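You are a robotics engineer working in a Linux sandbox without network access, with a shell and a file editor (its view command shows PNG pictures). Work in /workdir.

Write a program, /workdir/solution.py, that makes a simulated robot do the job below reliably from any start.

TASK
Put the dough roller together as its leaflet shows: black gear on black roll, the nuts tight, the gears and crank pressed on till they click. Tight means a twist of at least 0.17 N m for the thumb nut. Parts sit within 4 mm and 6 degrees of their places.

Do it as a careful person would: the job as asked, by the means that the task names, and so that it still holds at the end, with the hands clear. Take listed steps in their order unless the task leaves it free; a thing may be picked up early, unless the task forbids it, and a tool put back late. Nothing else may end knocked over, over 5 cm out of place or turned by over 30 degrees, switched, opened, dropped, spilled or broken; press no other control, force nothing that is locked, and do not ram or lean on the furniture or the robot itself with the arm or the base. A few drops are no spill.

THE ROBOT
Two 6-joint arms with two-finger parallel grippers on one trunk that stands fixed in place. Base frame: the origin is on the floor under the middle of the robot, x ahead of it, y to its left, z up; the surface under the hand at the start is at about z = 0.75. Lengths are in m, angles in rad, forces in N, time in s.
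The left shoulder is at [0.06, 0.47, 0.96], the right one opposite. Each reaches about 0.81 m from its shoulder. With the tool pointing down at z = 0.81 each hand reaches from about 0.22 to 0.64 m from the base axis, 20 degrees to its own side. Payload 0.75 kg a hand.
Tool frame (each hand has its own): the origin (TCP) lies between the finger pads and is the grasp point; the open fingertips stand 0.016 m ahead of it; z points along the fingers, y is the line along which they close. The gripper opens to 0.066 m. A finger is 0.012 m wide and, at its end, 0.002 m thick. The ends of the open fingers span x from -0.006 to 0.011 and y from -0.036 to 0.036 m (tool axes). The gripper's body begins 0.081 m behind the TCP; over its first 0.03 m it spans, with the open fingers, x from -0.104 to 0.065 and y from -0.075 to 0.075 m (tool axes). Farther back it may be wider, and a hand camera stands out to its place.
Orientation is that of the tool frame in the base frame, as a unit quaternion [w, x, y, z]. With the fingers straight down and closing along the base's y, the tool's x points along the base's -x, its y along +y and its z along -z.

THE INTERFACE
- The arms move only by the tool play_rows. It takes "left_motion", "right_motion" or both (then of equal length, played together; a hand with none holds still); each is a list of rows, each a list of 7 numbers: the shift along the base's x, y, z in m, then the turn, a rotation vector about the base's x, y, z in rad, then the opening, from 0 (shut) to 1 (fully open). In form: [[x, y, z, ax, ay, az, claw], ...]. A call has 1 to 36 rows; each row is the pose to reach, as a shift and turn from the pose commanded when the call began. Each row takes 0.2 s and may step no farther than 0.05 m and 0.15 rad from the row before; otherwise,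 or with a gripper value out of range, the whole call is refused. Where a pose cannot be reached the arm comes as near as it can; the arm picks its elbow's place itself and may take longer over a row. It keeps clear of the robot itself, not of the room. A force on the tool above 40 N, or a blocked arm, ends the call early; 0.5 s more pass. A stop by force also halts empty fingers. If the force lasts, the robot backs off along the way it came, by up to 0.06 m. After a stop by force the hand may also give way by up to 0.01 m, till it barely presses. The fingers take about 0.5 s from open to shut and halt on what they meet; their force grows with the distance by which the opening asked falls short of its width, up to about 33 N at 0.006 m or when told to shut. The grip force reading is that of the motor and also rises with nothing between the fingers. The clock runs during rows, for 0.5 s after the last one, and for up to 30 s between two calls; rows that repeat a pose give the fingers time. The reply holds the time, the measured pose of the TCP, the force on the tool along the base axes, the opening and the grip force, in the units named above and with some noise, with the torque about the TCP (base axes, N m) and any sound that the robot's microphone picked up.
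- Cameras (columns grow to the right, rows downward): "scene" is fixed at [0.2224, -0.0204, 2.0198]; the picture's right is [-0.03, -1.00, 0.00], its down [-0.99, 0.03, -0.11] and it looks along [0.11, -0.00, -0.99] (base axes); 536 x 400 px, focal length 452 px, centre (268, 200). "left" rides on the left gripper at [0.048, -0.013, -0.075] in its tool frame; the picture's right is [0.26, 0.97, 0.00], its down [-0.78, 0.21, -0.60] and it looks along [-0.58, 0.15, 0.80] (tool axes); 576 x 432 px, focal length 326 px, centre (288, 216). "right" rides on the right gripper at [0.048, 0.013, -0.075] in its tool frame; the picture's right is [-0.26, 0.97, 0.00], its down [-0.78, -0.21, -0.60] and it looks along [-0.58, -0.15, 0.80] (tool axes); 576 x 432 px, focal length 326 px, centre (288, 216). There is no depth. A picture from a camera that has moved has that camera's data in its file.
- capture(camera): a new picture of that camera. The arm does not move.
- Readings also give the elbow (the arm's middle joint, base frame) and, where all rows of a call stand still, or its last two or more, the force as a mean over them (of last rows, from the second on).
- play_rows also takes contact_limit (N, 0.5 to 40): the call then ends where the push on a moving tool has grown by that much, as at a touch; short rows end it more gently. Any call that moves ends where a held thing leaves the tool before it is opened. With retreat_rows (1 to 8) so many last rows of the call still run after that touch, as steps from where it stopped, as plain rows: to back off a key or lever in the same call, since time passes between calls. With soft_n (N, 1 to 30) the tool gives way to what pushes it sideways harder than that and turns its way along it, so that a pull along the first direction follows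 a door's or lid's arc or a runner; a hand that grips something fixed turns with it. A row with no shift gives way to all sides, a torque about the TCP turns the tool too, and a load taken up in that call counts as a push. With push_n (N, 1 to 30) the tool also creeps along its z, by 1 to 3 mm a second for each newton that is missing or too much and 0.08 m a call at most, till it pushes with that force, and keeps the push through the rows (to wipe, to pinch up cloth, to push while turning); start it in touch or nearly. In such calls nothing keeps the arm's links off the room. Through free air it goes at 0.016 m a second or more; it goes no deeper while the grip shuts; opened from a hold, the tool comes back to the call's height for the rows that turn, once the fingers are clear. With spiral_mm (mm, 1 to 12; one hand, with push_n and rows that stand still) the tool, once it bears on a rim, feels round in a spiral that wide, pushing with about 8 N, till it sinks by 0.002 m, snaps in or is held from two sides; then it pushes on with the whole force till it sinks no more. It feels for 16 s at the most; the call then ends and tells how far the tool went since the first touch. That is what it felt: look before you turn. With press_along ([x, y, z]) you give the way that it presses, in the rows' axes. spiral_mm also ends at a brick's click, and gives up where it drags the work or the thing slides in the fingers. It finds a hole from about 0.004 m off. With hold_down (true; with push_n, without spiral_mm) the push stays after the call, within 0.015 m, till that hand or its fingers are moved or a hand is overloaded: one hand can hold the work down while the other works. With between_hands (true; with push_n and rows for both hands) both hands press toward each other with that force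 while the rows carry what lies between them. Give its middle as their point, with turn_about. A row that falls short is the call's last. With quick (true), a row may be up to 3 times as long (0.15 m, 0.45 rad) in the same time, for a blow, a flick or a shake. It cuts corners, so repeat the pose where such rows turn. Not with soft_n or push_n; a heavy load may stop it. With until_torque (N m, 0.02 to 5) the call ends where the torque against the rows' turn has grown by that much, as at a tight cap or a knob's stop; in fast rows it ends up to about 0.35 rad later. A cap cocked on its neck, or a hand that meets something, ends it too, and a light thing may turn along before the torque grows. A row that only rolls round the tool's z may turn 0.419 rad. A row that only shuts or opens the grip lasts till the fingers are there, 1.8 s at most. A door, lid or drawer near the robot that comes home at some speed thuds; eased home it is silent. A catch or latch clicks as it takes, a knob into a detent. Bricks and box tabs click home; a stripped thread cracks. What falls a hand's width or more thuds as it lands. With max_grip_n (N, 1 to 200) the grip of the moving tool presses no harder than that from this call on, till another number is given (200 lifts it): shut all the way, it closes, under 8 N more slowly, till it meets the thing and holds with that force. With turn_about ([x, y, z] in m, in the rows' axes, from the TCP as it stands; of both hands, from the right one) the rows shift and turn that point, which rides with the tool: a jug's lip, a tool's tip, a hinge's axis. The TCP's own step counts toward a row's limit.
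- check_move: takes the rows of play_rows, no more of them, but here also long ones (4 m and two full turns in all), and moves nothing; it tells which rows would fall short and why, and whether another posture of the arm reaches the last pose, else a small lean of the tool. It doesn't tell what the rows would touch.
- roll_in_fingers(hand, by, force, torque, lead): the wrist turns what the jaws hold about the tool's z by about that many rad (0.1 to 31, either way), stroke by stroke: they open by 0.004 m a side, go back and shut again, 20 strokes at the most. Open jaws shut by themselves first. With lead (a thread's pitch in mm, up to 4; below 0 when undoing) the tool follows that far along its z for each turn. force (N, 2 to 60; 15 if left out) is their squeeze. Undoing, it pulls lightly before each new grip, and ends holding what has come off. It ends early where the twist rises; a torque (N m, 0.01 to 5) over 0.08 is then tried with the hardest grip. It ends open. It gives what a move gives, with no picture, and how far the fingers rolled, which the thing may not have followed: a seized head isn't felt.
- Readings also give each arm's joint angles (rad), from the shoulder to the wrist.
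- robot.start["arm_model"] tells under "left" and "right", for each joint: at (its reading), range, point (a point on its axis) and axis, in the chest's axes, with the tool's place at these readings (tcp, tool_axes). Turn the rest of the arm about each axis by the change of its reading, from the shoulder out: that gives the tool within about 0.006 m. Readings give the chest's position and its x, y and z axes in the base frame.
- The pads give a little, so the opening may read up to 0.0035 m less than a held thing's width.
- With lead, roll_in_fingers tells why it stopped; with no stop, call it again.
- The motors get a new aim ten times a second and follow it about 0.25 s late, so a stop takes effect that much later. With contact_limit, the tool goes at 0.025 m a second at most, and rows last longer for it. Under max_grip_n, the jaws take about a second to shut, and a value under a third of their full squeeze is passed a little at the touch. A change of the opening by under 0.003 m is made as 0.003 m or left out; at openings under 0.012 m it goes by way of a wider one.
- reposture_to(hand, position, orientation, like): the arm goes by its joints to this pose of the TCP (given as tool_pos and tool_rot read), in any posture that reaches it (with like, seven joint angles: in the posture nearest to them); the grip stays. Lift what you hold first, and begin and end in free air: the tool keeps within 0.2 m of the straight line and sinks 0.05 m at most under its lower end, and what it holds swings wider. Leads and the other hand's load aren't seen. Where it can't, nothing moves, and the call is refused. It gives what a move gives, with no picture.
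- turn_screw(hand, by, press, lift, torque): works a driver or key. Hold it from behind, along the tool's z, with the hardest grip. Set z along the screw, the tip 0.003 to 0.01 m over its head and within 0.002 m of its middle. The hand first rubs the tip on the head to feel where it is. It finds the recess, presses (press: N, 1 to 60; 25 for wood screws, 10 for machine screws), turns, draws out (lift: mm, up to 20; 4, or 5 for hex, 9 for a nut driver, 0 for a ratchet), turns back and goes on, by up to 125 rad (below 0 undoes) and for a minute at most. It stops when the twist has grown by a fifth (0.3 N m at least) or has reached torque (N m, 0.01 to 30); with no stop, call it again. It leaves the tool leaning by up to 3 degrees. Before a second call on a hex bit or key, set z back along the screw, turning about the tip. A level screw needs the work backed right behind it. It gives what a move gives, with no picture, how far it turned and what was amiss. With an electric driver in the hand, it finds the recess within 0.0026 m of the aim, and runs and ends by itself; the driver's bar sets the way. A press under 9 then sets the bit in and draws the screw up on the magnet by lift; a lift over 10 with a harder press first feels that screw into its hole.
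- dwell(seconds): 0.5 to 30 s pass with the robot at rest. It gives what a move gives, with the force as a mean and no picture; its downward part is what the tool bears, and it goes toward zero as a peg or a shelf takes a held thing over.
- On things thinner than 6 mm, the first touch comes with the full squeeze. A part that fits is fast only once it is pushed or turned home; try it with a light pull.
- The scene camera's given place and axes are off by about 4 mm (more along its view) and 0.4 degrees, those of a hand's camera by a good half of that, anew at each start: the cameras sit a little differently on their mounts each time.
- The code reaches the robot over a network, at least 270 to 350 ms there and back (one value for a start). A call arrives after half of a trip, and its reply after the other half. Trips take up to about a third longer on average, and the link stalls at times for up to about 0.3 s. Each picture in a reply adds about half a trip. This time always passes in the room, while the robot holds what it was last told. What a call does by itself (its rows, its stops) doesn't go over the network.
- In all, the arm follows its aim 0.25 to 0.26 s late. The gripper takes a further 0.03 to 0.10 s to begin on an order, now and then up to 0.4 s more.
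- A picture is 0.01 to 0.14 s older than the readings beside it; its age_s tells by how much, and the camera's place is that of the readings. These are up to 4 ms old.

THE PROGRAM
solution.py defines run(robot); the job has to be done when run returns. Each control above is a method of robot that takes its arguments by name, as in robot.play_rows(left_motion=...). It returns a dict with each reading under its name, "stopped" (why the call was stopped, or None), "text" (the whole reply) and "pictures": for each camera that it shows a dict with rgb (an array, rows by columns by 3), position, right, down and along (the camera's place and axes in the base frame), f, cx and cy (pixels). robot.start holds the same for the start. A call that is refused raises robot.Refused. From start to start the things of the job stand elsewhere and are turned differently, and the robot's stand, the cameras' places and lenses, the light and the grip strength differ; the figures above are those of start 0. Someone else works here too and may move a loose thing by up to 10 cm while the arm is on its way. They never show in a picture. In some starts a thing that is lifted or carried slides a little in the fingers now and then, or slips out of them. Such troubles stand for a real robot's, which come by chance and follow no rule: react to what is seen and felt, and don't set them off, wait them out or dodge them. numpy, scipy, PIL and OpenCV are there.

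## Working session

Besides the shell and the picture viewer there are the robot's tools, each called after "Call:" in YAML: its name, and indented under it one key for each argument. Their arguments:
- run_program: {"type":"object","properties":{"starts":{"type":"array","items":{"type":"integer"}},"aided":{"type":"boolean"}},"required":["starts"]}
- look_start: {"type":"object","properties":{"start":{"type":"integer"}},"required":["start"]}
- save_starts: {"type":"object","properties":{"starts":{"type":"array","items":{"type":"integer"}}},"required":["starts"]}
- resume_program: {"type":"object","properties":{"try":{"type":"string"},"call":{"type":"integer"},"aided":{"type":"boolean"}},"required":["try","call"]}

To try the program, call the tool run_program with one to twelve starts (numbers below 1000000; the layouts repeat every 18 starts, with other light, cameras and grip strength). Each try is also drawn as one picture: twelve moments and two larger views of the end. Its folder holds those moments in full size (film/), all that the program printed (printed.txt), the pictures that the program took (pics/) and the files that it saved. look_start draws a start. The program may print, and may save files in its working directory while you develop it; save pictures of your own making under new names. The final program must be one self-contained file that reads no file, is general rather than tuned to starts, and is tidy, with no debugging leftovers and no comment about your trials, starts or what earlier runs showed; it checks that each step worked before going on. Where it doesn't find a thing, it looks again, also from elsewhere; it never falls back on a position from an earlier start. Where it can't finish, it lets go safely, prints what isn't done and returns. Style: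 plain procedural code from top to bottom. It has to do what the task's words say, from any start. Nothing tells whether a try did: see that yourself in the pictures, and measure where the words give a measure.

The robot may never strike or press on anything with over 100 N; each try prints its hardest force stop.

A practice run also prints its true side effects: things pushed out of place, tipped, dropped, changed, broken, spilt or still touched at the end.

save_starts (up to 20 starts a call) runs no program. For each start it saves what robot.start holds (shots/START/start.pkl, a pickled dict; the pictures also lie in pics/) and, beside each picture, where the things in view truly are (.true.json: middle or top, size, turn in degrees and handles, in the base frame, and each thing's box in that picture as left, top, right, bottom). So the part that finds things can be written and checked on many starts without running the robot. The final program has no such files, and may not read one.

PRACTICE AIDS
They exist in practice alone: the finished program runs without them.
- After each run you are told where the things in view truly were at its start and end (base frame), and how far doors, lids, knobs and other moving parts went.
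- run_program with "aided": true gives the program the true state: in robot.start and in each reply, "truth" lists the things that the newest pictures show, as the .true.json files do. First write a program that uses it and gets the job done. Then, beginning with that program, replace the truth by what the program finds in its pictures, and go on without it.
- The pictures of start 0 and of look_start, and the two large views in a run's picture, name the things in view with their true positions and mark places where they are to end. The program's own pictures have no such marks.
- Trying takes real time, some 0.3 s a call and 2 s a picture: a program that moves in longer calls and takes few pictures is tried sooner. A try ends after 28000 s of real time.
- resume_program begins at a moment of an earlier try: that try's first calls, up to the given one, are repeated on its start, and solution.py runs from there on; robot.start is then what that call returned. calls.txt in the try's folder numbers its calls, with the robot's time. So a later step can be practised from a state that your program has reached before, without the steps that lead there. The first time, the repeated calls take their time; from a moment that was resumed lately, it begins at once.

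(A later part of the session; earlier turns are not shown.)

```bash
cd /workdir && cat src/70_grasps.py src/72_planning.py
```

```text
# ---------------------------------------------------------------- how the parts are held and where they go

def pinch(point, axis, width, bites=(7,), cost=0.0, slack=6, pad=2.5, towards=None, spins=range(0, 360, 15)):
    """Two facing spots on a part, in mm. bites: how far the fingertips may reach past them; slack: the room beside each open finger;
    spins: by how many degrees about the axis the fingers may point away from the direction towards."""
    axis = unit(axis)
    z = np.cross(EX if abs(axis[0]) < 0.9 else EY, axis) if towards is None else towards
    return dict(point=np.array(point) * MM, axis=axis, width=width * MM, bites=np.array(bites) * MM, cost=cost, pad=pad * MM,
                opening=np.clip(width + 2 * slack, 13, 66) * MM, turns=np.c_[np.cross(axis, z), axis, z] @ turns(1, np.radians(spins)))


def across_x(degrees):
    return np.array([0, np.cos(np.radians(degrees)), np.sin(np.radians(degrees))])


ROLL_PINCHES = [pinch((x, 0, 0), EY, 30, (7, 4), abs(x) / 12, 4) for x in (3, -12, 18)]
GEAR_PINCHES = [pinch((19.5, 0, 0), EY, 20.7, (5, 3), 0, 4), pinch((6, 0, 0), EY, 34, (6,), 1.5, 4), pinch((12.1, 0, 0), EX, 24.2, (7,), 2)]
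PINCHES = {
    'frame': [pinch((x, y, 82), EY, 24.8, (8,)) for x in (-70.1, 70.1) for y in (-42.6, 42.6)] + [pinch((x, 0, 58), EX, 15.8, (8,), 0.3) for x in (-70.1, 70.1)],
    'tray': [pinch((x, 60.5, 12), across_x(-5), 4.2, (7, 4), abs(x) / 30, 5) for x in (0, -12, 12, -28, 28)]
            + [pinch((45.5, y, 12), across_x(-5)[[1, 0, 2]], 4.2, (7, 4), abs(y) / 30, 5) for y in (0, -30, 30)],
    'block': [pinch((0, 0, 18), EX, 23, (9, 5)), pinch((0, 22, 9), EX, 23, (6,), 1.2), pinch((0, 0, 13), EZ, 26, (7,), 0.5), pinch((0, 25, 13), EZ, 26, (7,), 1.2)]
             + [pinch((x, 0, 22), EY, 59.2, (4, 2), 1.2) for x in (0, 2)],
    'drive roll': ROLL_PINCHES,
    'idler roll': ROLL_PINCHES,
    'bar': [pinch((0, 0, 15), EX, 12, (4.8, 2.5)), pinch((0, 0, 16), EY, 40, (5, 3), 0.5), pinch((3, 0, 18), EY, 40, (5, 3), 0.7), pinch((0, 0, 10), EZ, 20, (5,), 0.8), pinch((0, 32, 4), EX, 16, (3,), 1.5)],
    'nut': [pinch((0, 0, 11), EY, 24, (7, 4), 0, 5, 0), pinch((0, 0, 8.5), EZ, 17, (6,), 0.8)],
    'white gear': GEAR_PINCHES,
    'black gear': GEAR_PINCHES,
    'cover': [pinch((1, 0, 106), EY, 11.4, (8, 4), 0.6), pinch((1, 0, 106), EX, 20, (8, 4))]
             + [pinch((-7, y, z), EY, 2.5, (6,), 1.5) for y in (-37.75, 37.75) for z in (4, 50)] + [pinch((0, y, 60), EX, 31.4, (8,), 1.5) for y in (-36, 36)]
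             + [pinch((14, y, 55), EY, width, (6,), 1.2, 3) for y, width in ((-31.15, 15.7), (15.4, 47.2))],
    'crank': [pinch((15.5, 0, 0), across_x(a), 19.8, (6, 4), 0, 5) for a in range(0, 180, 15)]
             + [pinch((x, 0, -52), across_x(a), 19.2, (6,), 1.5, 5) for a in range(0, 180, 45) for x in (22, 42)] + [pinch((7.25, 0, -26), EX, 4.5, (4,), 1.5)],
    'guard': [pinch((x, 12, 54), EY, 27.9, (9,), abs(x) / 40) for x in (0, -30, 30)] + [pinch((x, 0, 36), EY, 3.8, (8,), 1) for x in (-42, 42)]
             + [pinch((x, 15, 54), EZ, 4, (5, 2), 0.5 + abs(x) / 60, 4) for x in (0, -44, 44)]
             + [pinch((x, y, z), across_x(a), width, (0, -1.2), cost + abs(x) / 30, 4, towards=across_x(a - 90), spins=(-15, 0, 15))
                for x in (0, -20, 20) for y, z, a, width, cost in ((1.9, 28, 90, 56, 2.5), (7.35, 27.65, 78, 58, 1.5), (11.5, 27.4, 70, 60.8, 1))]
             + [pinch((49.3 * s, 18.3, 54), EZ, 4, (0,), 3, 4, 3.2, EY, (38, -38)) for s in (1, -1)],
    'chute': [pinch((x, y, 54.2 + 0.522 * (y + 25.2)), EX, 2.5, (4.5, 2.5), abs(y) / 40) for x in (-51.45, 51.45) for y in (-15, 3, 21)]
             + [pinch((x, 0, 12), EY, 3.6, (7,), 1 + abs(x) / 60) for x in (0, -45, 45)]
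             + [pinch((0, y, 44.2 + 0.522 * (y + 25.2)), across_x(117.6), 2.7, (7,), 0.5) for y in (-17, 23)]}


def twins_of(shape):
    """The turns that leave a shape looking the same."""
    if shape['round_about'] is not None:
        return poses(np.zeros(3), turns(int(shape['round_about'].argmax()), np.radians(np.arange(0, 360, 15))))
    return poses(np.zeros(3), turns(2, np.radians([0, 180] if shape['twofold'] else [0])))


def grasps_of(shape):
    """All grasps in which the gripper fits round a shape; 'tools' holds the tool's pose in the shape's axes for each twin."""
    if 'grasps' not in shape:
        shape['grasps'], points, known = [], np.vstack([shape['edge'], shape['skin'][::2]]), set()
        for spot in PINCHES[shape['name']]:
            for R in np.vstack([spot['turns'], spot['turns'] * (-1, -1, 1)]):
                for rank, bite in enumerate(spot['bites']):
                    tools = twins_of(shape) @ pose(spot['point'] - R @ (spot['pad'], 0, TIP - bite), R)
                    keys = {tuple(np.round(tool.ravel() * 2000 + 0.123)) for tool in tools}
                    if not keys & known:
                        known |= keys
                        held = apply(inv(tools[0]), points)
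                        if hand_gap(held, spot['width']).min() > -0.0007 and hand_gap(np.vstack([held, held[::3] + 0.015 * EZ]), spot['opening']).min() > 0.0012:
                            shape['grasps'].append(dict(spot, tools=tools, cost=spot['cost'] + 0.3 * rank))
    return shape['grasps']


def seat(name, place, entry, way=-EZ):
    """A part's place in the frame's axes, the way it goes in and how far before its place it first meets something (mm)."""
    return dict(name=name, T=pose(np.array(place) * MM), entry=entry * MM, way=way, thing=None, done=False)


STEPS = ([seat('tray', (0, 0, 11.5), 77)] + [seat('block', (x, 0, 66), 26) for x in (-70.1, 70.1)]
         + [seat('idler roll', (0, 15.5, 84), 20), seat('drive roll', (0, -15.5, 84), 20)] + [seat('bar', (x, 0, 92), 22) for x in (-70.1, 70.1)]
         + [seat('nut', (x, y, 100), 14) for x, y in ((70.1, 44.1), (-70.1, -44.1), (-70.1, 44.1), (70.1, -44.1))]
         + [seat('black gear', (87, 15.5, 84), 22.5, -EX), seat('white gear', (87, -15.5, 84), 50.5, -EX), seat('cover', (98.6, 0, 11.5), 106),
            seat('crank', (117, -15.5, 84), 20.5, -EX), seat('guard', (0, -46.1, 60.5), 27.5), seat('chute', (0, 46.1, 60.5), 27.5)])


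def frame_pose():
    return things_named('frame')[0]['T']


# ---------------------------------------------------------------- planning who carries a part, and by way of where

HANDS = ('left', 'right')
STAND_OFF = 0.045
HOP_COST = 3.0
STANDS = {'drive roll': (), 'idler roll': (), 'white gear': (EX, -EX), 'black gear': (EX, -EX), 'block': (EZ, EX, EY), 'nut': (EZ, EX),
          'bar': (EZ, EX), 'cover': (EZ, EX, -EX), 'guard': KINDS['guard']['rests'][:1], 'chute': KINDS['chute']['rests'][:2]}


def backed(tool, distance):
    return shifted(tool, -distance * tool[:3, 2])


def posture_cost(q):
    """Postures are poor with the elbow stretched, the wrist straight or a joint near its end."""
    ends = np.minimum(q - LOW, HIGH - q)[..., 3:].min(-1)
    cost = (8 * np.maximum(0.8 - q[..., 2], 0) ** 2 + 10 * np.maximum(0.6 - np.abs(q[..., 4]), 0) ** 2 + 20 * np.maximum(0.35 - ends, 0) ** 2
            + 100 * np.maximum(q[..., 1] - HIGH[1] + 0.12, 0) ** 2 + 0.3 * (np.abs(q[..., 3]) > 1.9))
    return np.where((q[..., 2] > 0.45) & (np.abs(q[..., 4]) > 0.22) & (ends > 0.1), cost, np.inf)


def lean_cost(tools, way):
    return 0.8 * (1 - tools[..., :3, 2] @ unit(way))


def stance(arm, tool, grasp, way, cloud, stand_off=STAND_OFF):
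    """The cost and posture of holding a part that comes or leaves along the way, with room for the open hand to come and go."""
    tools = np.array([tool, backed(tool, stand_off / 3), backed(tool, stand_off), shifted(tool, -way / 2), shifted(tool, -way)])
    gap = hand_room(tools[:1], grasp['opening'], cloud, 0.006)[0]
    if gap < 0.0008:
        return np.inf, None
    qs = postures(arm, tools)
    costs = np.where(np.abs(qs - qs[0]).max((0, 2)) < 0.8, posture_cost(qs[0]), np.inf)
    costs[~((qs[..., 2] > 0.38) & (qs[..., 4] * np.sign(qs[0, :, 4]) > 0.15)).all(0)] = np.inf
    for k in np.argsort(costs):
        if costs[k] < np.inf and arm_room(arm, qs[:, k], True).min() > 0.008:
            gap = min(gap, hand_room(tools[1:3], grasp['opening'], cloud, 0.006).min(), hand_room(tools[[0, 3, 4]], grasp['width'], cloud, 0.006).min())
            if gap > 0.0008:
                return costs[k] + lean_cost(tool, way) + 0.08 * max(5 - gap / MM, 0) ** 2, qs[0, k]
    return np.inf, None


def site(places, way, grasps, extra=0.0):
    """Some poses of a part, with a first, hopeful cost for each hand, grasp and twin."""
    places, tools = np.reshape(places, (-1, 4, 4)), np.array([grasp['tools'] for grasp in grasps])
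    costs = np.full((len(places), 2) + tools.shape[:2], np.inf, np.float32)
    corners = np.c_[hand_points(0.013)[[0, 1, 2, 3, 4, 5, 6, 7] + list(range(48, 84))], np.ones(44)]
    for k, T in enumerate(places):
        placed = T @ tools
        fits = (placed[..., 2, :] @ corners.T).min(-1) > TABLE_Z - 0.003
        for h, hand in enumerate(HANDS):
            near = fits & (norm(placed[..., :3, :] @ (0, 0, -0.2, 1) - ARMS[hand]['shoulder']) < 0.603)
            if near.any():
                costs[k, h][near] = posture_cost(postures(ARMS[hand], placed[near])).min(1) + lean_cost(placed[near], way)
    extra = np.zeros(len(places)) + extra
    costs += extra[:, None, None, None]
    return dict(places=places, way=way, extra=extra, costs=costs, least=costs.min(3), known={}, stand_off=STAND_OFF)


def free_spots(radius, cloud, keep_out):
    """Flat, free spots for a thing of this size: some near each arm and some that both may reach. Also how tight each is."""
    cells = MAP[::3, ::3].reshape(-1, 3).astype(float)
    ring = cells[:, None] + np.c_[circle(radius + 0.004, sides=8), np.zeros(8)]
    floors = floor_under(ring)
    cells[:, 2] = floors[:, 0]
    freedom = np.minimum(cKDTree(np.vstack([cloud, keep_out])[:, :2]).query(cells[:, :2])[0] - radius, room_gap(cells + 0.1 * EZ) - radius)
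    good = (np.ptp(floors, axis=1) == 0) & (cells[:, 2] < BOARD_Z + 0.001) & on_table(cells, radius + 0.012) & (freedom > 0.006)
    good &= room_gap(ring + 0.02 * EZ).min(1) > 0.004
    cells, tightness = cells[good], np.maximum(1 - freedom[good] / 0.05, 0)
    left, right = (norm(cells - ARMS[hand]['shoulder'] * (1, 1, 0) - cells * EZ) for hand in HANDS)
    chosen = []
    for distance, count in ((np.abs(left - 0.45), 3), (np.abs(right - 0.45), 3), (np.maximum(left, right), 4), (left + right + np.maximum(left - 0.57, 0) * 3, 2),
                            (left + right + np.maximum(right - 0.57, 0) * 3, 2)):
        merits = -distance - 0.08 * tightness ** 2
        for _ in range(count if len(cells) else 0):
            for k in chosen:
                merits[norm(cells - cells[k]) < 0.05] = -np.inf
            chosen += [merits.argmax()] * int(merits.max() > -np.inf)
    return cells[chosen], tightness[chosen]


def staging(shape, grasps, cloud, keep_out=np.zeros((0, 3))):
    """Poses in which a part may be put down for a while."""
    places, extra = [], []
    for up in STANDS.get(shape['name'], shape['rests']):
        corners = (shape['corners'] - shape['middle']) @ upright_turn(up).T
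        turning = shape['round_about'] is None or abs(up @ shape['round_about']) < 0.9
        yaws = turns(2, np.radians(np.arange(0, 180 if shape['twofold'] and up[2] > 0.9 else 360, 30 if turning else 360)))
        for spot, tightness in zip(*free_spots(norm(corners[:, :2]).max(), cloud, keep_out)):
            for R in yaws @ upright_turn(up):
                places.append(pose(spot - corners[:, 2].min() * EZ - R @ shape['middle'], R))
                extra.append(0.3 * tightness)
    return site(places, -0.04 * EZ, grasps, np.array(extra))


def settle(where, k, h, g, grasps, cloud):
    """Checks the best twin of a hopeful entry in full. Returns the cost, the tool's pose and the posture once it has stood the check."""
    twin = where['costs'][k, h, g].argmin()
    if (k, h, g, twin) in where['known']:
        return where['known'][k, h, g, twin]
    tool = where['places'][k] @ grasps[g]['tools'][twin]
    cost, q = stance(ARMS[HANDS[h]], tool, grasps[g], where['way'], nearby(cloud, tool[None, :3, 3], 0.27), where['stand_off'])
    where['known'][k, h, g, twin] = dict(tool=tool, q=q, T=tool @ inv(grasps[g]['tools'][0]), arm=ARMS[HANDS[h]], grasp=grasps[g], place=k)
    where['costs'][k, h, g, twin] = cost + where['extra'][k]
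    where['least'][k, h, g] = where['costs'][k, h, g].min()
    return None


def cheapest_way(start, between, goal, grasps, cloud):
    """The cheapest chain of holds from the start to the goal, through up to three places between. Returns its cost and its holds."""
    own = np.array([grasp['cost'] for grasp in grasps], np.float32)
    for _ in range(3000):
        onward, resting = [goal['least'].min(0, initial=np.inf) + own], []
        for _ in range(3 if between and len(between['places']) else 0):
            resting.append((between['least'] + onward[-1]).min((1, 2)))
            onward.append((between['least'] + resting[-1][:, None, None]).min(0) + own + HOP_COST)
        totals = start['least'][0] + np.array(onward)
        hops, h, g = np.unravel_index(totals.argmin(), totals.shape)
        if totals.min() == np.inf:
            break
        entries = [(start, 0, h, g)]
        for level in range(hops - 1, -1, -1):
            k = (between['least'][:, h, g] + resting[level]).argmin()
            entries.append((between, k, h, g))
            h, g = np.unravel_index((between['least'][k] + onward[level]).argmin(), onward[level].shape)
            entries.append((between, k, h, g))
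        entries.append((goal, goal['least'][:, h, g].argmin(), h, g))
        holds = [settle(*entry, grasps, cloud) for entry in entries]
        if all(holds):
            return totals.min(), holds
    return np.inf, None


def seat_site(steps, grasps):
    """Some seats for one kind of part as a goal. The crank may go on turned about its shaft; a nut needs the tool along its stud."""
    step, places = steps[0], frame_pose() @ np.array([step['T'] for step in steps])
    way = frame_pose()[:3, :3] @ step['way']
    if step['name'] == 'crank':
        angles = np.radians(np.arange(-120, 121, 15))
        return site(places @ poses(np.zeros(3), turns(0, angles)), way * (step['entry'] + 0.015), grasps, 0.5 * np.abs(angles))
    goal = site(places, way * (step['entry'] + 0.015), grasps)
    if step['name'] == 'guard':
        goal['stand_off'] = 0.4 * STAND_OFF
    if step['name'] == 'nut':
        askew = np.array([grasp['tools'][0][2, 2] > -0.99 for grasp in grasps])
        goal['costs'][:, :, askew] = goal['least'][:, :, askew] = np.inf
    return goal


def plan(thing, steps, ignored=()):
    """The first carry toward one of some seats: the holds at its start and end, and the step if the end is that step's seat."""
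    grasps, cloud = grasps_of(thing['shape']), obstacles(thing, *ignored)
    start, goal = site(thing['T'], way_out(thing), grasps), seat_site(steps, grasps)
    cost, holds = cheapest_way(start, None, goal, grasps, cloud)
    if cost > HOP_COST + 1.5:
        cost, holds = cheapest_way(start, staging(thing['shape'], grasps, cloud), goal, grasps, cloud)
    if not holds:
        return dict(cost=np.inf)
    return dict(cost=cost, start=holds[0], end=holds[1], step=steps[holds[1]['place'] % len(steps)] if len(holds) == 2 else None)


def way_out(thing):
    """The way along which a part came to where it is: back along it the part comes free."""
    return thing.get('way', -0.045 * EZ)
```

```bash
cd /workdir && cat src/85_frame.py src/90_job.py; cat dev/full.py
```

```text
# ---------------------------------------------------------------- bringing the frame within reach

STUDS = np.array([(x, y, 0.114) for x in (-0.0701, 0.0701) for y in (-0.0441, 0.0441)])
FOOTPRINT = np.array([(x, y, 0) for x in np.linspace(-0.125, 0.125, 26) for y in np.linspace(-0.075, 0.075, 16)])


def working_place():
    """The place nearest to the frame's own from which each stud can be reached with a hand pointing straight down."""
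    T = frame_pose()
    xs, ys, yaws = np.meshgrid(np.arange(TABLE['near'] + 0.06, T[0, 3] + 0.005, 0.005), T[1, 3] + np.arange(-0.09, 0.091, 0.005),
                               np.arctan2(T[1, 0], T[0, 0]) + np.radians(np.arange(-12, 12.1, 2)))
    places = poses(np.c_[xs.ravel(), ys.ravel(), np.full(xs.size, T[2, 3])], turns(2, yaws.ravel()))

    def placed(points):
        return points @ np.swapaxes(places[:, :3, :3], 1, 2) + places[:, None, :3, 3]
    reach = np.min([norm(placed(STUDS)[..., :2] - arm['shoulder'][:2]) for arm in ARMS.values()], 0).max(1)
    outline = placed(FOOTPRINT[[0, 7, 15, -16, -8, -1]])
    cost = norm(places[:, :3, 3] - T[:3, 3]) + 0.1 * np.abs(yaws.ravel() + np.pi / 2) + 300 * np.maximum(reach - 0.555, 0) ** 2
    cost += 3 * np.maximum(TABLE['near'] + 0.004 - outline[..., 0].min(1), 0)
    for board in things_named('rack board', 'gear board'):
        gaps = (np.abs(apply(inv(board['T']), outline)[..., :2]) - board['shape']['solids'][0].max((0, 1))[:2]).max(-1).min(1)
        cost += 30 * np.maximum(0.012 - gaps, 0)
    return places[cost.argmin()]


def between_poses(A, B, count):
    return np.array([nudged(A, difference(B, A) * share) for share in np.linspace(0, 1, count)])


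def corridor_to(place):
    return np.vstack([apply(T, FOOTPRINT) for T in between_poses(frame_pose(), place, 4)])


def frame_holds(place):
    """A grasp on the frame for each hand that suits the whole way to the place, with the hands clear of each other."""
    frame = things_named('frame')[0]
    cloud, stops, options = obstacles(frame), between_poses(frame['T'], place, 3), []
    for arm in ARMS.values():
        options.append([])
        for grasp in grasps_of(frame['shape']):
            stances = [stance(arm, T @ grasp['tools'][0], grasp, -0.002 * EZ, cloud) for T in stops]
            if all(q is not None for _, q in stances) and np.abs(stances[0][1] - stances[-1][1]).max() < 1.5:
                qs = np.array([q for _, q in stances])
                options[-1].append(dict(arm=arm, grasp=grasp, q=qs[0], cost=grasp['cost'] + np.mean([cost for cost, _ in stances]),
                                        balls=arm_balls(arm, qs + joint_error(arm, qs))))
    pairs = [(a, b) for a in options[0] for b in options[1] if a['grasp']['point'][0] < 0 < b['grasp']['point'][0]
             and (norm(a['balls'][0][:, :, None] - b['balls'][0][:, None]) - a['balls'][1] - a['balls'][1][:, None]).min() > 0.015]
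    if not pairs:
        raise Setback('no way to hold the frame')
    return min(pairs, key=lambda pair: pair[0]['cost'] + pair[1]['cost'])


def put_aside(thing, keep_out):
    """Moves a loose part to a free spot away from some points."""
    inspect(thing)
    grasps, cloud = grasps_of(thing['shape']), obstacles(thing)
    holds = cheapest_way(site(thing['T'], way_out(thing), grasps), None, staging(thing['shape'], grasps, cloud, keep_out), grasps, cloud)[1]
    if not holds:
        return draw_nearer(thing)
    pick(thing, holds[0])
    set_down(holds[0]['arm'], holds[1])


def drag(holds, place):
    """Slides the frame to a place with both hands."""
    frame, arms = things_named('frame')[0], [hold['arm'] for hold in holds]
    for arm, hold in zip(arms, holds):
        arm['claw'] = hold['grasp']['opening'] / OPEN
        on_frame = hold['grasp']['tools'][0]
        travel(arm, straight(arm, backed(frame['T'] @ on_frame, STAND_OFF), 0.02, hold['q'])[-1])
        tool = frame_seen(look(arm['hand'])) @ on_frame
        glide(arm, backed(tool, 0.02), within=0.0015)
        glide(arm, tool, 0.005, 0.002)
    if all([grip(arm, hold['grasp']) for arm, hold in zip(arms, holds)]):
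        start, lead = frame['T'], np.zeros(6)
        seats = [inv(start) @ tool_of(arm) for arm in arms]
        before = np.array([apply(tool_of(arm), (0, 0, 0.01)) for arm in arms])
        for _ in range(12):
            change = difference(place, frame['T'])
            note('  drag', change * [1000, 1000, 1000, 57, 57, 57], lead[:3] * 1000, [NOW['read'][h + '_contact_force'] for h in ARMS])  #dev
            if norm(change[:2]) < 0.003 and abs(change[5]) < 0.025:
                break
            goal = nudged(frame['T'], change * min(1, 0.05 / norm(change[:2])))
            stops = between_poses(frame['T'], nudged(goal, lead), 12)[1:]
            paths = {arm['hand']: aims_along(arm, [nearest_posture(arm, T @ on_frame, arm['q']) for T in stops])[0] for arm, on_frame in zip(arms, seats)}
            stopped = play(paths)['stopped']
            after = np.array([apply(tool_of(arm), (0, 0, 0.01)) for arm in arms])
            spin = np.cross(unit(before[1] - before[0]), unit(after[1] - after[0]))[2]
            frame['T'] = nudged(start, np.r_[(after - before).mean(0) * (1, 1, 0), 0, 0, np.arcsin(spin)], before.mean(0))
            lead = np.clip(lead + 0.8 * difference(goal, frame['T']), -np.array([0.025, 0.015, 0, 0, 0, 0.1]), [0.025, 0.015, 0, 0, 0, 0.1])
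            if stopped:
                break
        play({arm['hand']: [resting_aim(arm, arm['q'])] * 2 for arm in arms})
    for arm, hold in zip(arms, holds):
        let_go(arm, hold['grasp']['opening'])


def refit_frame():
    """Measures the frame anew with both hands' cameras and adds the pictures to their calibration."""
    frame, views = things_named('frame')[0], []
    for arm in ARMS.values():
        views += close_views(arm, apply(frame['T'], STUDS * (1, 1, 0.6)), 3, ())
    for reaches in ((16, 12, 8, 6, 4, 3), (4, 3, 2)):
        found = fit(views, frame['shape'], frame['T'], belief(LYING_FLAT), reaches, all_but(frame), 3)
        move_frame(found['T'])
        new = sightings_of(frame, views, found)
        calibrate(SIGHTINGS + new, views)
    note('frame refit', found['edges'], np.array([s['misfit'] for s in new]), truth_error(frame['shape'], frame['T']))  #dev
    SIGHTINGS.extend(new)


def forget_frame():
    """What was seen of the frame so far still calibrates the arms, but no longer tells where the frame is."""
    frame = things_named('frame')[0]
    before = dict(frame)
    SIGHTINGS[:] = [dict(s, thing=before) if s['thing'] is frame else s for s in SIGHTINGS]


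def find_frame_again():
    for arm in ARMS.values():
        park(arm)
    forget_frame()
    scene = look('scene')
    move_frame(find_landmark(scene, 'frame', clues([scene], KINDS['frame'], 1, (), 0.07)[0], 0.06, 44)['T'])
    THINGS.pop()
    refit_frame()


def bring_frame_near():
    place = working_place()
    corridor = corridor_to(place)
    for thing in loose_things():
        if cKDTree(corridor[:, :2]).query(apply(thing['T'], cloud_of(thing['shape']))[:, :2])[0].min() < 0.012:
            put_aside(thing, np.vstack([corridor + shift for shift in (0.03 * EY, -0.03 * EY, -0.08 * EX)]))
    holds = frame_holds(place)
    forget_frame()
    drag(holds, place)
    refit_frame()


# ---------------------------------------------------------------- the job

def easiest_part(steps):
    """The part to fetch next for one of these seats; one that was left half in comes first."""
    name = steps[0]['name']
    for step in steps:
        if step['thing']:
            return step['thing']
    if not any(thing['state'] == 'loose' for thing in things_named(name)):
        take_stock(look_round(), 0.3)
    things = [thing for thing in things_named(name) if thing['state'] == 'loose']
    if not things:
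        raise Setback(f'no {name} is to be seen')
    return things[0] if len(things) == 1 else min(things, key=lambda thing: min(plan(thing, steps)['cost'], 30) + thing.get('setbacks', 0))


def make_room(thing, steps):
    """Moves aside a loose part that keeps the hand from this one or from its seat; failing that, slides this one to a better place."""
    spots = np.array([middle_of(thing)] + [(frame_pose() @ step['T'])[:3, 3] for step in steps])
    others = sorted([other for other in loose_things() if other is not thing], key=lambda other: norm(spots - middle_of(other)).min())[:4]
    if plan(thing, steps, others)['cost'] == np.inf:
        return draw_nearer(thing)
    for ignored in [[other] for other in others] + [others[:count] for count in range(2, len(others) + 1)]:
        if plan(thing, steps, ignored)['cost'] < np.inf:
            return put_aside(ignored[-1], (spots[:, None] + np.c_[circle(0.06), np.zeros(24)]).reshape(-1, 3))


def is_seated(step, offset):
    """Whether a part is in its place. The rolls have some end play, which the gears and the crank share."""
    play = 0.003 * (step['name'] in PRESSED or 'roll' in step['name'])
    shift = offset[:3] - np.clip(offset[0], -play, play) * EX
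    return norm(shift) < 0.0028 and norm(offset[3:] * (step['name'] != 'crank', 1, 1)) < 0.07


def work_on(steps):
    """One carry toward filling one of some seats for the same kind of part."""
    thing = easiest_part(steps)
    started = thing.pop('started', False)
    if started:
        steps = [step for step in steps if step['thing'] is thing]
    else:
        inspect(thing)
    thing['setbacks'] = thing.get('setbacks', 0) + 1
    way = plan(thing, steps)
    note('PLAN', steps[0]['name'], round(float(way['cost']), 1), *(way['cost'] < np.inf and (way['start']['arm']['hand'], way['start']['grasp']['point'] * 1000, way['start']['tool'][:3, 2], way['end']['tool'][:3, 2], way['step'] and way['step']['T'][:2, 3] * 1000) or ()))  #dev
    if way['cost'] == np.inf:
        return make_room(thing, steps)
    if thing['setbacks'] in (4, 8, 12) and not started and norm((middle_of(thing) - nearer_arm(middle_of(thing))['shoulder'])[:2]) > 0.57:
        return draw_nearer(thing)
    arm, step = way['start']['arm'], way['step']
    pick(thing, way['start'])
    for other in steps:
        other['thing'] = None
    if not step:
        thing['setbacks'] -= 2
        return set_down(arm, way['end'])
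    place = inv(frame_pose()) @ way['end']['T']
    keep(cam='state', state=state(), call=NOW['calls'], tag='picked')  #dev
    if not started:
        come_before(arm, way['end'], place, step)
    thing['way'] = frame_pose()[:3, :3] @ step['way'] * (step['entry'] + 0.015)
    home = (press_on if step['name'] in PRESSED else screw_on if step['name'] == 'nut' else lower_in)(arm, place, step, started)
    let_go(arm, thing['grasp']['opening'])
    step['thing'] = thing
    offset = check_seat(arm, thing, step)
    if home and is_seated(step, offset):
        step['done'], thing['state'] = True, 'fixed'
    elif step['name'] == 'tray' and norm(offset[:3]) < 0.015:
        thing.update(started=True, way=-0.008 * EZ)
    elif step['name'] in PRESSED + ('nut',) and norm(np.cross(offset[:3], step['way'])) < 0.004 and -offset[:3] @ step['way'] < step['entry'] - 0.003:
        thing.update(started=True, way=thing['way'] * 0.001)
    note('STEP', step['name'], 'done' if step['done'] else 'NOT DONE')  #dev
    keep(cam='state', state=state(), call=NOW['calls'], tag=step['name'])  #dev


def withdraw(arm):
    """Takes a hand out of a tight spot: a held part back along its way in, an empty hand back along its fingers."""
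    thing = arm['held']
    if thing and 'way' in thing:
        way, cloud = thing.pop('way'), obstacles()
        for _ in range(int(norm(way) / 0.015) + 3):
            if clearance(arm, arm['q'], arm['width'], cloud)[0] > 0.006:
                break
            glide(arm, shifted(tool_of(arm), -unit(way) * 0.015), 0.005)
    elif not thing and (arm['claw'] == 0 or clearance(arm, arm['q'], arm['width'], obstacles())[0] < 0.004):
        let_go(arm, max(arm['width'] + 0.008, 0.02))


def recover():
    """After a setback: frees both hands and, if need be, finds the frame again."""
    for arm in ARMS.values():
        for remedy in (check_grip, withdraw, lambda arm: arm['held'] and put_down(arm)):
            try:
                remedy(arm)
            except Setback as setback:
                note('RECOVERY SETBACK', setback)  #dev
    if things_named('frame')[0].pop('lost', False):
        find_frame_again()


def keep_trying(task, finished, attempts):
    for _ in range(attempts):
        if finished():
            break
        try:
            if any(arm['held'] for arm in ARMS.values()) or things_named('frame')[0].get('lost'):
                recover()
            else:
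                task()
        except Setback as setback:
            note('SETBACK', setback)  #dev
            recover()
    return finished()


def assemble():
    for name in dict.fromkeys(step['name'] for step in STEPS):
        steps = [step for step in STEPS if step['name'] == name]
        if not keep_trying(lambda: work_on([step for step in steps if not step['done']]), lambda: all(step['done'] for step in steps), 6 + 6 * len(steps)):
            return


def get_ready():
    views = survey()
    if take_stock(views, 0.45):
        take_stock(views + look_round(), 0.3)
    keep(cam='state', state=state(), call=NOW['calls'], tag='surveyed')  #dev
    keep_trying(bring_frame_near, lambda: norm(working_place()[:3, 3] - frame_pose()[:3, 3]) < 0.009, 5)
    keep(cam='state', state=state(), call=NOW['calls'], tag='ready')  #dev


def run(robot):
    LINK['robot'] = robot
    set_up_arms(robot.start)
    get_ready()
    assemble()
    for arm in ARMS.values():
        park(arm)
    missing = [step['name'] for step in STEPS if not step['done']]
    print('Not done: ' + ', '.join(missing) if missing else 'The dough roller is put together.')
def experiment(robot):
    if 'BLOB' not in globals(): get_ready()
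    for name in dict.fromkeys(step['name'] for step in STEPS):
        steps = [step for step in STEPS if step['name'] == name]
        if not keep_trying(lambda: work_on([step for step in steps if not step['done']]), lambda: all(step['done'] for step in steps) or NOW['clock'] > 6500, 4 + 3 * len(steps)):
            note('GIVEN UP', name)
            if name in ('block', 'idler roll', 'drive roll', 'bar') or any(arm['held'] for arm in ARMS.values()): break
    for arm in ARMS.values(): park(arm)
    print('not done', [step['name'] for step in STEPS if not step['done']], round(NOW['clock']))
```

```bash
cd /workdir && cat src/65_survey.py src/55_clearance.py
```

```text
# ---------------------------------------------------------------- looking round

RNG = np.random.default_rng(1)
SIGHTINGS = []
SPOT_IN_PICTURE = unit([0, -0.25, 1])


def viewpoints(arm, targets, distances, steepness, margin, tries=600, lowest=0):
    """Random postures in which the hand's camera looks at one of the targets from free air."""
    azimuth, elevation = RNG.uniform(0, 2 * np.pi, tries), np.radians(RNG.uniform(*steepness, tries))
    R = turns(2, azimuth) @ turns(1, np.pi / 2 + elevation) @ turns(2, RNG.uniform(0, 2 * np.pi, tries))
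    eyes = np.reshape(targets, (-1, 3))[RNG.integers(np.size(targets) // 3, size=tries)] - R[:, :, 2] * RNG.uniform(*distances, (tries, 1))
    tools = poses(eyes, R @ upright_turn(SPOT_IN_PICTURE)) @ inv(arm['mount'])
    qs = postures(arm, tools[(tools[:, 2, :] @ np.c_[hand_points(OPEN), np.ones(120)].T).min(1) > lowest]).reshape(-1, 6)
    qs = qs[(np.abs(qs[:, 4]) > 0.3) & (np.abs(qs[:, 3]) < 1.9) & (qs[:, 2] > 0.45)][:tries // 4]
    return qs[clearance(arm, qs, OPEN, obstacles()[::4]) > margin] if len(qs) else qs


def joint_distance(qs, q):
    return norm((qs - q) * (2, 2, 1.5, 1, 1.5, 0.6))


def visit(arm, qs):
    """Takes a picture from each posture that can be reached, the nearest first."""
    views, qs = [], list(qs)
    park(other_arm(arm))
    while qs:
        try:
            travel(arm, qs.pop(int(joint_distance(np.array(qs), arm['q']).argmin())))
            views.append(look(arm['hand']))
        except Setback:
            pass
    return views


def sharpness_over(view, cells):
    rays = view['T'][:3, 3] - cells
    return in_sight(view, cells) * np.minimum(0.36 / norm(rays), 1) ** 2 * unit(rays)[:, 2] ** 2


def sweep(arm, cells, wanted, count):
    """Pictures that between them show these cells of the table; wanted tells how much each cell still needs."""
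    park(other_arm(arm))
    qs = viewpoints(arm, cells, (0.3, 0.42), (55, 90), 0.025, 1500, 0.93)
    if not len(qs):
        return []
    covers = np.array([sharpness_over(dict(arm['sample view'], T=T), cells) for T in tool_pose(arm, qs) @ arm['mount']])
    chosen = []
    for _ in range(count):
        best = np.argmax(covers @ wanted)
        chosen.append(qs[best])
        wanted *= 1 - 0.75 * covers[best]
        covers[joint_distance(qs, qs[best]) < 0.6] = 0
    return visit(arm, chosen)


def table_cells():
    cells = MAP[::8, ::8].reshape(-1, 3).astype(float)
    return cells[on_table(cells, 0) & (cells[:, 0] < TABLE['near'] + 0.53) & (cells[:, 1] < TABLE['right'] + 1.13)]


def survey():
    """Finds the frame and what stands round it, calibrates both arms on them and returns pictures of the whole table."""
    for arm in ARMS.values():
        reposture(arm, resting_aim(arm, arm['q']) - (0, 0.15, 0, 0, 0, 0))
        reposture(arm, resting_aim(arm, parking_posture(arm)))
    scene = look('scene')
    TABLE.update(right=-0.75)
    frame = find_landmark(scene, 'frame', clues([scene], KINDS['frame'], 1, (), 0.07)[0], 0.06, 36)
    for name, offset, reach in (('rack board', (0, 0.29, 0), 0.11), ('gear board', (0, -0.35, 0), 0.11), ('leaflet', (0.29, -0.04, 0), 0.12)):
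        find_landmark(scene, name, frame['T'][:3, 3] + offset, reach, 26)
    TABLE.update(right=-0.56)
    views = [scene]
    sightings = sightings_of(frame, views, fit(views, frame['shape'], frame['T'], belief(LYING_FLAT), (3, 2), doubt=3))
    for arm in ARMS.values():
        qs = viewpoints(arm, middle_of(frame), (0.27, 0.36), (42, 90), 0.028, 2000, 0.96)
        chosen = [qs[joint_distance(qs, arm['q']).argmin()]]
        while len(chosen) < 6:
            chosen.append(qs[np.min([joint_distance(qs, q) for q in chosen], 0).argmax()])
        seen = visit(arm, chosen)
        find_mount(arm, seen)
        arm['sample view'] = dict(seen[0], image=None, joints=dict(seen[0]['joints']))
        sightings += [sighting for view in seen for sighting in sight_frame(frame, view)]
        views += seen
    calibrate(sightings, views)
    find_table(views)
    cells = table_cells()
    wanted = np.prod([1 - 0.5 * sharpness_over(view, cells) for view in views], 0)
    for arm, count in ((ARMS['right'], 7), (ARMS['left'], 4)):
        views += sweep(arm, cells, wanted, count)
    for reaches in ((8, 6, 4, 3, 2), (3, 2)):
        sightings = []
        for thing in things_named('frame', 'rack board', 'gear board'):
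            sightings += sightings_of(thing, views, fit(views, thing['shape'], thing['T'], belief(LYING_FLAT), reaches, all_but(thing), 3))
        calibrate(sightings, views)
    find_table(views)
    SIGHTINGS.extend(sightings)
    return views


def look_round(centre=None, radius=0.0):
    """New pictures of the whole table, or of what lies within a radius of a spot."""
    cells = table_cells()
    cells = cells if centre is None else cells[norm(cells - centre) < radius]
    wanted, views = np.ones(len(cells)), []
    for arm in ARMS.values() if centre is None else [nearer_arm(centre)]:
        arm['claw'] = 1.0
        views += sweep(arm, cells, wanted, 6 if centre is None else 4) if len(cells) else []
    return views


PARTS = {'cover': 1, 'guard': 1, 'block': 2, 'bar': 2, 'idler roll': 1, 'drive roll': 1, 'black gear': 1, 'white gear': 1, 'crank': 1,
         'nut': 4, 'tray': 1, 'chute': 1}


def take_stock(views, least):
    """Adds the parts that the views show to the known things. Returns the names of those still missing."""
    for name, count in PARTS.items():
        missing = count - len(things_named(name))
        for found in find(views, name, missing) if missing else ():
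            note('stock', name, round(found['quality'], 2), truth_error(KINDS[name], found['T']))  #dev
            if found['quality'] > least:
                THINGS.append(dict(shape=KINDS[name], T=settled(KINDS[name], found['T']), state='loose', views=[]))
    return [name for name, count in PARTS.items() if len(things_named(name)) < count]


def nearer_arm(spot):
    return min(ARMS.values(), key=lambda arm: norm(spot - arm['shoulder']))


def close_views(arm, points, count, others, taken=()):
    """Pictures of some points from near by, each from another side than the pictures already taken."""
    spot = points.mean(0)
    radius = norm(points - spot).max()
    park(other_arm(arm))
    arm['claw'] = 1.0
    for farther in (0, 0.06, 0.12):
        qs = viewpoints(arm, spot, (0.11 + 0.8 * radius + farther, 0.16 + 1.6 * radius + farther), (32, 82), 0.016, 1600)
        if len(qs) > 12:
            break
    qs = qs[np.argsort(joint_distance(qs, arm['q']))[:50]]
    cameras = tool_pose(arm, qs) @ arm['mount']
    rays = cameras[:, :3, 3] - spot
    merits = np.array([unblocked(dict(arm['sample view'], T=T), points, others).mean() ** 2 for T in cameras]) / norm(rays)
    merits *= (0.5 + unit(rays)[:, 2]) / (1 + 0.15 * joint_distance(qs, arm['q']))
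    sides, chosen = [unit(view['T'][:3, 3] - spot) for view in taken], []
    while len(chosen) < min(count, len(qs)):
        k = np.argmax(merits * np.prod([np.minimum(norm(unit(rays) - side) / 0.7, 1) for side in sides], 0))
        chosen.append(qs[k])
        sides.append(unit(rays[k]))
    return visit(arm, chosen)


def marks_of(thing):
    return apply(thing['T'], thing['shape']['edge'][evenly(np.arange(len(thing['shape']['edge'])), 24)])


def inspect(thing):
    """Looks closely at a loose part to learn how it lies. If it is no longer there, it is searched for."""
    shape, others = thing['shape'], all_but(thing)
    for attempt in range(4):
        arm, views = nearer_arm(middle_of(thing)), []
        for count in (2, 1):
            views += close_views(arm, marks_of(thing), count, others, views)
            found = examine(views, shape, middle_of(thing), 0.008 + 0.3 * shape['radius'], others, [thing['T']])
            note('inspect', shape['name'], round(found['quality'], 2), found['quality'] and truth_error(shape, found['T']))  #dev
            found['quality'] and snap('inspect', found['views'], shape, found['seen'])  #dev
            if not 0.25 < found['quality'] < 0.6:
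                break
        if found['quality'] > 0.45 - 0.03 * attempt:
            thing.update(T=settled(shape, found['T']), views=found['views'])
            return
        search(thing, look_round(middle_of(thing), 0.14) if attempt == 0 else look_round())
    raise Setback(f"the {shape['name']} is not to be found")


def search(thing, views):
    """Looks for a part that is no longer where it was."""
    for found in find(views, thing['shape']['name'], 1, all_but(thing)):
        note('search', thing['shape']['name'], round(found['quality'], 2), truth_error(thing['shape'], found['T']))  #dev
        if found['quality'] > 0.3:
            thing['T'] = settled(thing['shape'], found['T'])
            thing.pop('way', None)


# ---------------------------------------------------------------- keeping clear of things

TIP = 0.0166
OPEN = 0.066
# A finger's section at some places along the tool's z: z, x from, x to, y from, y to (y counted from half the opening).
FINGER = np.array([(-81, -21, 21, 3, 24), (-58.1, -21, 21, 3, 24), (-58, -32, 28, 6, 30), (-45, -32, 28, 6, 30),
                   (-30, -20.9, 16.9, 5.4, 24.3), (16.6, -1.7, 8.1, 0, 1.64)]) * MM
BODY = np.array([[(-42, -75, -110), (25, 75, -81)], [(25, -36, -110), (66, 36, -72)], [(-104, -35, -152), (40, 35, -98)],
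                 [(-34, -34, -215), (34, 34, -110)]]) * MM


def hand_points(width):
    """Points on the fingers (the first 48) and on the gripper's body, in tool axes."""
    fingers = [(x, s * (y + width / 2), row[0]) for row in FINGER[::-1] for s in (1, -1) for x in row[1:3] for y in row[3:]]
    shares = np.indices((3, 3, 2)).reshape(3, -1).T / (2, 2, 1)
    return np.vstack([fingers] + [low + shares * (high - low) for low, high in BODY])


def hand_gap(points, width):
    """About how far each point (tool axes) lies from the gripper. The body counts as a little bigger than it is."""
    x, y, z = points[..., 0], np.abs(points[..., 1]) - width / 2, points[..., 2]
    x0, x1, y0, y1 = (np.interp(z, FINGER[:, 0], FINGER[:, k]) for k in range(1, 5))
    gap = np.maximum.reduce([0.93 * (x0 - x), 0.97 * (x - x1), y0 - y, 0.9 * (y - y1), z - TIP, FINGER[0, 0] - z])
    for low, high in BODY:
        gap = np.minimum(gap, np.maximum(low - points, points - high).max(-1) - 0.003)
    return gap


def room_gap(points):
    """How far points lie from the table, the boards, the wall, the leaflet and the robot's own platform."""
    gap = np.minimum.reduce([points[..., 2] - floor_under(points), points[..., 1] - TABLE['right'] - 0.002,
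                             np.maximum(points[..., 0] - 0.19, points[..., 2] - 0.845)])
    for thing in things_named('leaflet'):
        gap = np.minimum(gap, depth_outside(thing['shape'], apply(inv(thing['T']), points).reshape(-1, 3)).reshape(gap.shape) - 0.012)
    return gap


def cloud_of(shape):
    """Points about 3 mm apart on a shape, without the flat top of a board."""
    if 'cloud' not in shape:
        points = np.vstack([shape['edge'], shape['skin']])
        points = points[points[:, 2] > {'rack board': 8.1 * MM, 'gear board': 8.1 * MM, 'frame': 11.6 * MM}.get(shape['name'], -1)]
        shape['cloud'] = points[np.unique(np.floor(points / 0.003), axis=0, return_index=True)[1]]
    return shape['cloud']


def obstacles(*ignored):
    """Points on all things that stand or lie on the table."""
    return np.vstack([np.zeros((1, 3))] + [apply(thing['T'], cloud_of(thing['shape'])) for thing in THINGS if thing['state'] != 'held'
                                           and thing['shape']['name'] != 'leaflet' and all(thing is not other for other in ignored)])


def other_arm(arm):
    return ARMS['left' if arm['hand'] == 'right' else 'right']


def nearby(cloud, points, margin):
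    return cloud[np.all((cloud > points.min(0) - margin) & (cloud < points.max(0) + margin), 1)]


def hand_room(tools, width, cloud, enough=0.03):
    """The least gap between the gripper and the things round it, at each tool pose. The fingertips may come closest."""
    placed = hand_points(width) @ np.swapaxes(tools[:, :3, :3], 1, 2) + tools[:, None, :3, 3]
    gaps = (room_gap(placed) + np.r_[[0.003] * 8, [0] * 40, [-0.004] * 72]).min(1)
    for k in range(len(tools) if len(cloud) else 0):
        gaps[k] = min(gaps[k], hand_gap(apply(inv(tools[k]), nearby(cloud, placed[k], enough)), width).min(initial=enough))
    return gaps


def arm_room(arm, qs, alone=False):
    """The least gap between the arm's links and the room or the robot itself, at each posture."""
    balls, radii = arm_balls(arm, qs + joint_error(arm, qs))
    gaps = (room_gap(balls[:, 3:14]) - radii[3:14]).min(1)
    own = np.maximum(norm(balls[:, 13:, :2] - arm['shoulder'][:2]) - 0.11, balls[:, 13:, 2] - 1.02) - radii[13:]
    gaps = np.minimum(gaps, own.min(1))
    if not alone:
        other = other_arm(arm)
        theirs = arm_balls(other, other['q'] + joint_error(other, other['q']))[0]
        gaps = np.minimum(gaps, (norm(balls[:, :, None] - theirs) - radii - radii[:, None]).min((1, 2)))
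    return gaps


def clearance(arm, qs, width, cloud):
    """The least gap at each posture between the arm, with what it holds, and all else. A load has to stay over the table."""
    qs, load = np.reshape(qs, (-1, 6)), other_arm(arm)['held']
    tools = tool_pose(arm, qs)
    if load:
        cloud = np.vstack([cloud, apply(load['T'], cloud_of(load['shape']))])
    gaps = np.minimum(hand_room(tools, width, cloud), arm_room(arm, qs))
    if arm['held']:
        shape = arm['held']['shape']
        for k, T in enumerate(tools @ arm['held']['in hand']):
            corners = apply(T, shape['corners'])
            gaps[k] = min(gaps[k], room_gap(corners).min(), apply(T, shape['middle'])[0] - TABLE['near'] + 0.01,
                          depth_outside(shape, apply(inv(T), nearby(cloud, corners, 0.03)[::3])).min(initial=0.03))
    return gaps


def joint_line(a, b, step=0.06):
    return a + np.linspace(0, 1, int(np.abs((b - a) * (1, 1, 1, 0.6, 0.6, 0.4)).max() / step) + 2)[:, None] * (b - a)


def route(arm, goal, width):
    """Corners of a way through free air, by joints, from where the arm is to the goal; None if there is none."""
    cloud, start = obstacles(), arm['q']
    ends = clearance(arm, [start, goal], width, cloud) - 0.002

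    def is_free(a, b):
        qs = joint_line(a, b)
        needed = np.minimum(0.022, np.min(ends + 0.04 * norm((qs[:, None] - [start, goal])[..., :5]), 1))
        return all(np.all(clearance(arm, qs[k::4], width, cloud) > needed[k::4]) for k in (2, 0, 1, 3) if k < len(qs))
    if is_free(start, goal):
        return [goal]
    rng = np.random.default_rng(0)
    raised = np.array([0, -1, 0.3, 0, 0.3, 0])
    for amount in (0.15, 0.3, 0.5):
        for corners in ([(start + goal) / 2 + amount * raised], [start + amount * raised, goal + amount * raised]):
            corners = list(np.clip(corners, LOW + 0.15, HIGH - 0.08)) + [goal]
            if all(is_free(a, b) for a, b in zip([start] + corners, corners)):
                return corners
    trees = [[start]], [[goal]]
    for attempt in range(150):
        mine, theirs = trees[attempt % 2], trees[1 - attempt % 2]
        branch = mine[rng.integers(len(mine))]
        corner = np.clip(branch[-1] + rng.uniform(0, 0.4) * raised + rng.normal(0, rng.uniform(0.05, 0.5), 6), LOW + 0.15, HIGH - 0.08)
        if is_free(branch[-1], corner):
            mine.append(branch + [corner])
            for other in sorted(theirs, key=lambda b: norm(b[-1] - corner))[:2]:
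                if is_free(corner, other[-1]):
                    way = mine[-1] + other[::-1]
                    return (way[::-1] if attempt % 2 else way)[1:]
    return None
```

```bash
cd /workdir && sed -n 1,96p src/20_parts.py | cut -c1-220
```

```text
# ---------------------------------------------------------------- what the things look like
# All parts are drawn in the frame's axes: x along the rolls toward the gears, y toward the idler roll, z up.

TABLE_Z = 0.75
BOARD_Z = 0.758
KINDS = {}
TABLE = dict(near=0.2, right=-0.56, depth=0.8, length=1.2)


def define(name, solids, colours, spacing, holes=(), rests=(EZ,), tilts=(), yaw_step=10, round_about=None, twofold=False):
    """rests: which way is up when the thing lies still; tilts: by how many degrees it may lean from there."""
    KINDS[name] = dict(make_shape(solids, spacing, holes, colours), name=name, rests=unit(rests), tilts=tilts,
                       yaw_step=yaw_step, round_about=round_about, twofold=twofold, probes={},
                       tint=colours if isinstance(colours, str) else colours[0])


def define_frame():
    teal = [box(-125, 125, -75, 75, 0.5, 11.5), box(116.2, 119.3, -30, 30, 12, 18),
            prism(0, [(-35, 12), (35, 12), (35, 19), (32.4, 26), (-32.4, 26), (-35, 19)], 86.7, 111)]
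    teal += mirrored([box(62.2, 78, -55, 55, 12, 66), box(49, 52.6, -50, 50, 12, 16)], 0)
    teal += mirrored([box(-40, 40, 63.4, 67, 12, 15), box(-108, -78, 34, 39, 12, 24)], 1)
    teal += mirrored([prism(0, [(30.2, 66), (55, 66), (55, 92), (31.9, 92), (30.2, 90.3)], 62.2, 78),
                      box(56, 62.2, 40.2, 52.1, 56.4, 86), box(49.3, 56, 43.7, 48.5, 56.4, 60.5),
                      prism(0, [(40.2, 56.4), (43.7, 56.4), (43.7, 85), (41.7, 88), (40.2, 88)], 49.3, 56),
                      prism(0, [(52.1, 56.4), (48.5, 56.4), (48.5, 85), (50.6, 88), (52.1, 88)], 49.3, 56)], 0, 1)
    studs = mirrored([rod(2, 3, 92, 113.7, (70.1, 44.1), sides=12)], 0, 1)
    define('frame', teal + studs, ['teal'] * len(teal) + ['steel'] * 4, 3.5, yaw_step=4)


def define_parts():
    def ring(inset):
        return np.array([(1, -1), (1, 1), (-1, 1), (-1, -1)]) * (47 - inset, 62 - inset)
    walls = [prism(2, np.vstack([ring(3.8)[[k - 1, k]], ring(4.6)[[k, k - 1]]]), 1, 17, np.vstack([ring(0.8)[[k - 1, k]], ring(1.6)[[k, k - 1]]]))
             for k in range(4)]
    rims = mirrored([rod(0, 1, -45, 45, (61, 17), sides=12)], 1) + mirrored([rod(1, 1, -60, 60, (46, 17), sides=12)], 0)
    define('tray', [prism(2, ring(3.8), 0, 1)] + walls + rims, 'steel', 3, tilts=(8, 16), yaw_step=6, twofold=True)

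    lugs = [prism(0, [(-10.1, 13), (10.1, 13), (10.1, 24.7), (8.8, 26), (-8.8, 26), (-10.1, 24.7)], -11.5, 11.5)]
    lugs += mirrored([prism(0, [(21, 13), (29.6, 13), (29.6, 26), (22.3, 26), (21, 24.7)], -11.5, 11.5)], 1)
    define('block', [box(-11.5, 11.5, -29.6, 29.6, 0, 13)] + lugs + mirrored([box(8.6, 11.5, 29.6, 35, 0, 26)], 0, 1),
           'yellow', 1.5, rests=(EZ, EX, -EZ), tilts=(13, 26), twofold=True)

    for name, colour, end in (('drive roll', 'steel', 137.5), ('idler roll', 'black', 109.5)):
        define(name, [rod(0, 15, -56, 56), rod(0, 5, -81.7, end - 1.3), rod(0, 7.3, 84.5, 87), rod(0, 5, end - 1.3, end, end_radius=3.7),
                      rod(0, 5, -81.7, -83, end_radius=3.7)], [colour] + ['steel'] * 4, 2.5, tilts=(8,), yaw_step=4, round_about=EX)

    define('bar', [box(-8, 8, -55, 55, 0, 8), box(-6, 6, -20, 20, 8, 20)], 'teal', 1.5, rests=(EZ, EX, -EZ), tilts=(10, 20),
           holes=[(2, 3.5, z, (0, y), facing) for y in (-44.1, 44.1) for z, facing in ((0, -1), (8, 1))], yaw_step=7.5, twofold=True)

    define('nut', [rod(2, 11.9, 5, 17, sides=8), rod(2, 8, 0, 5)], 'black', 1, holes=[(2, 3.3, 17, (0, 0), 1), (2, 3.3, 0, (0, 0), -1)],
           rests=(EZ, EX, -EZ), tilts=(20, 40), yaw_step=15, round_about=EZ)

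    for colour, radius in (('white', 17.45), ('black', 17.2)):
        define(colour + ' gear', [rod(0, radius, 0, 12), rod(0, radius - 6.95, 12, 24.2)], colour, 1.2, rests=(EZ, EX, -EX), tilts=(20,),
               holes=[(0, 5.2, 24.2, (0, 0), 1), (0, 5.2, 0, (0, 0), -1)], round_about=EX)

    cover = [box(-15.7, 15.7, -39, 39, 94, 96.5), box(-9, 11, -5.7, 5.7, 96.5, 113), box(13.2, 15.7, -36.5, -23.3, 0, 94),
             box(13.2, 15.7, -8.2, 36.5, 0, 94), box(13.2, 15.7, -23.3, -8.2, 79.5, 94)]
    define('cover', cover + mirrored([box(-15.7, 15.7, 36.5, 39, 0, 94)], 1), 'red', 2.5, rests=(EZ, EX, -EX, EY, -EY), tilts=(12,))

    define('crank', [rod(0, 9.6, 10.5, 54, (0, -52)), rod(0, 9.9, 0, 20.5), box(5, 9.5, -7, 7, -58, 0)], ['black', 'steel', 'steel'], 1.5,
           holes=[(0, 5.2, 20.5, (0, 0), 1), (0, 5.2, 0, (0, 0), -1)], rests=(EY, -EY), tilts=(12, 24))

    plate = [box(-55, 55, -1.9, 1.9, 0, 28.6)]
    define('guard', plate + [box(-50, 50, -1.9, 1.9, 28.6, 52), box(-50, 50, -1.9, 26, 52, 56)], 'yellow', 2.5,
           rests=((0, -52, 24), EY, -EZ, EZ), tilts=(12, 24))

    slope = [(-25.2, 42.7), (31.3, 72.2)]
    rails = mirrored([prism(0, slope + [(31.3, 86.4), (-25.2, 56.9)], 50.2, 52.7)], 0)
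    define('chute', plate + [box(-50, 50, -1.8, 1.8, 28.6, 56.5), prism(0, slope + [(31.3, 75.2), (-25.2, 45.7)], -50.2, 50.2)] + rails,
           'steel', 2.5, rests=((0, -72.2, 29.5), (0, 42.7, 23.4), (0, 29.5, -56.5), EZ), tilts=(12, 24))


def define_surroundings():
    racks = [box(x - 9, x + 9, y0, y1, 8, 31.6) for x in (-46.3, 45.7) for y0, y1 in ((10.7, 32.7), (37.7, 117.7), (122.7, 145.2))]
    racks += [box(x - 5.1, x + 5.1, y0, y1, 8, top) for x in (-97.2, 44.5) for y0, y1, top in
              ((-144.3, -131.5, 33.6), (-131.5, -119.7, 23.5), (-119.7, -69.5, 33.6), (-69.5, -57.7, 23.5), (-57.7, -44.9, 33.6))]
    define('rack board', [box(-118.6, 118.6, -159, 159, 0, 8)] + racks, 'wood', 4, yaw_step=2)
    cradles = [box(x, x + 12, y, y + 4, 8, 20) for x in (69, 129) for y in (-27, 13)]
    define('gear board', [box(-169.2, 169.2, -164.1, 164.1, 0, 8)] + cradles, 'wood', 5, yaw_step=2)
    define('leaflet', [prism(0, [(0, 0), (175, 0), (151, 264.5)], -211.7, 211.7)], 'white', 8, yaw_step=2)


def define_fingers():
    def section(x0, x1, y0, y1):
        return [(x0, y0), (x1, y0), (x1, y1), (x0, y1)]
    tip, waist, root = section(-1.7, 8.1, 0, 1.64), section(-20.9, 16.9, 5.4, 24.3), section(-32, 28, 6, 30)
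    define('finger', [prism(2, waist, -30, 16.6, tip), prism(2, root, -58, -30, waist)], 'black', 1.5)


define_frame()
define_parts()
define_surroundings()
define_fingers()
```

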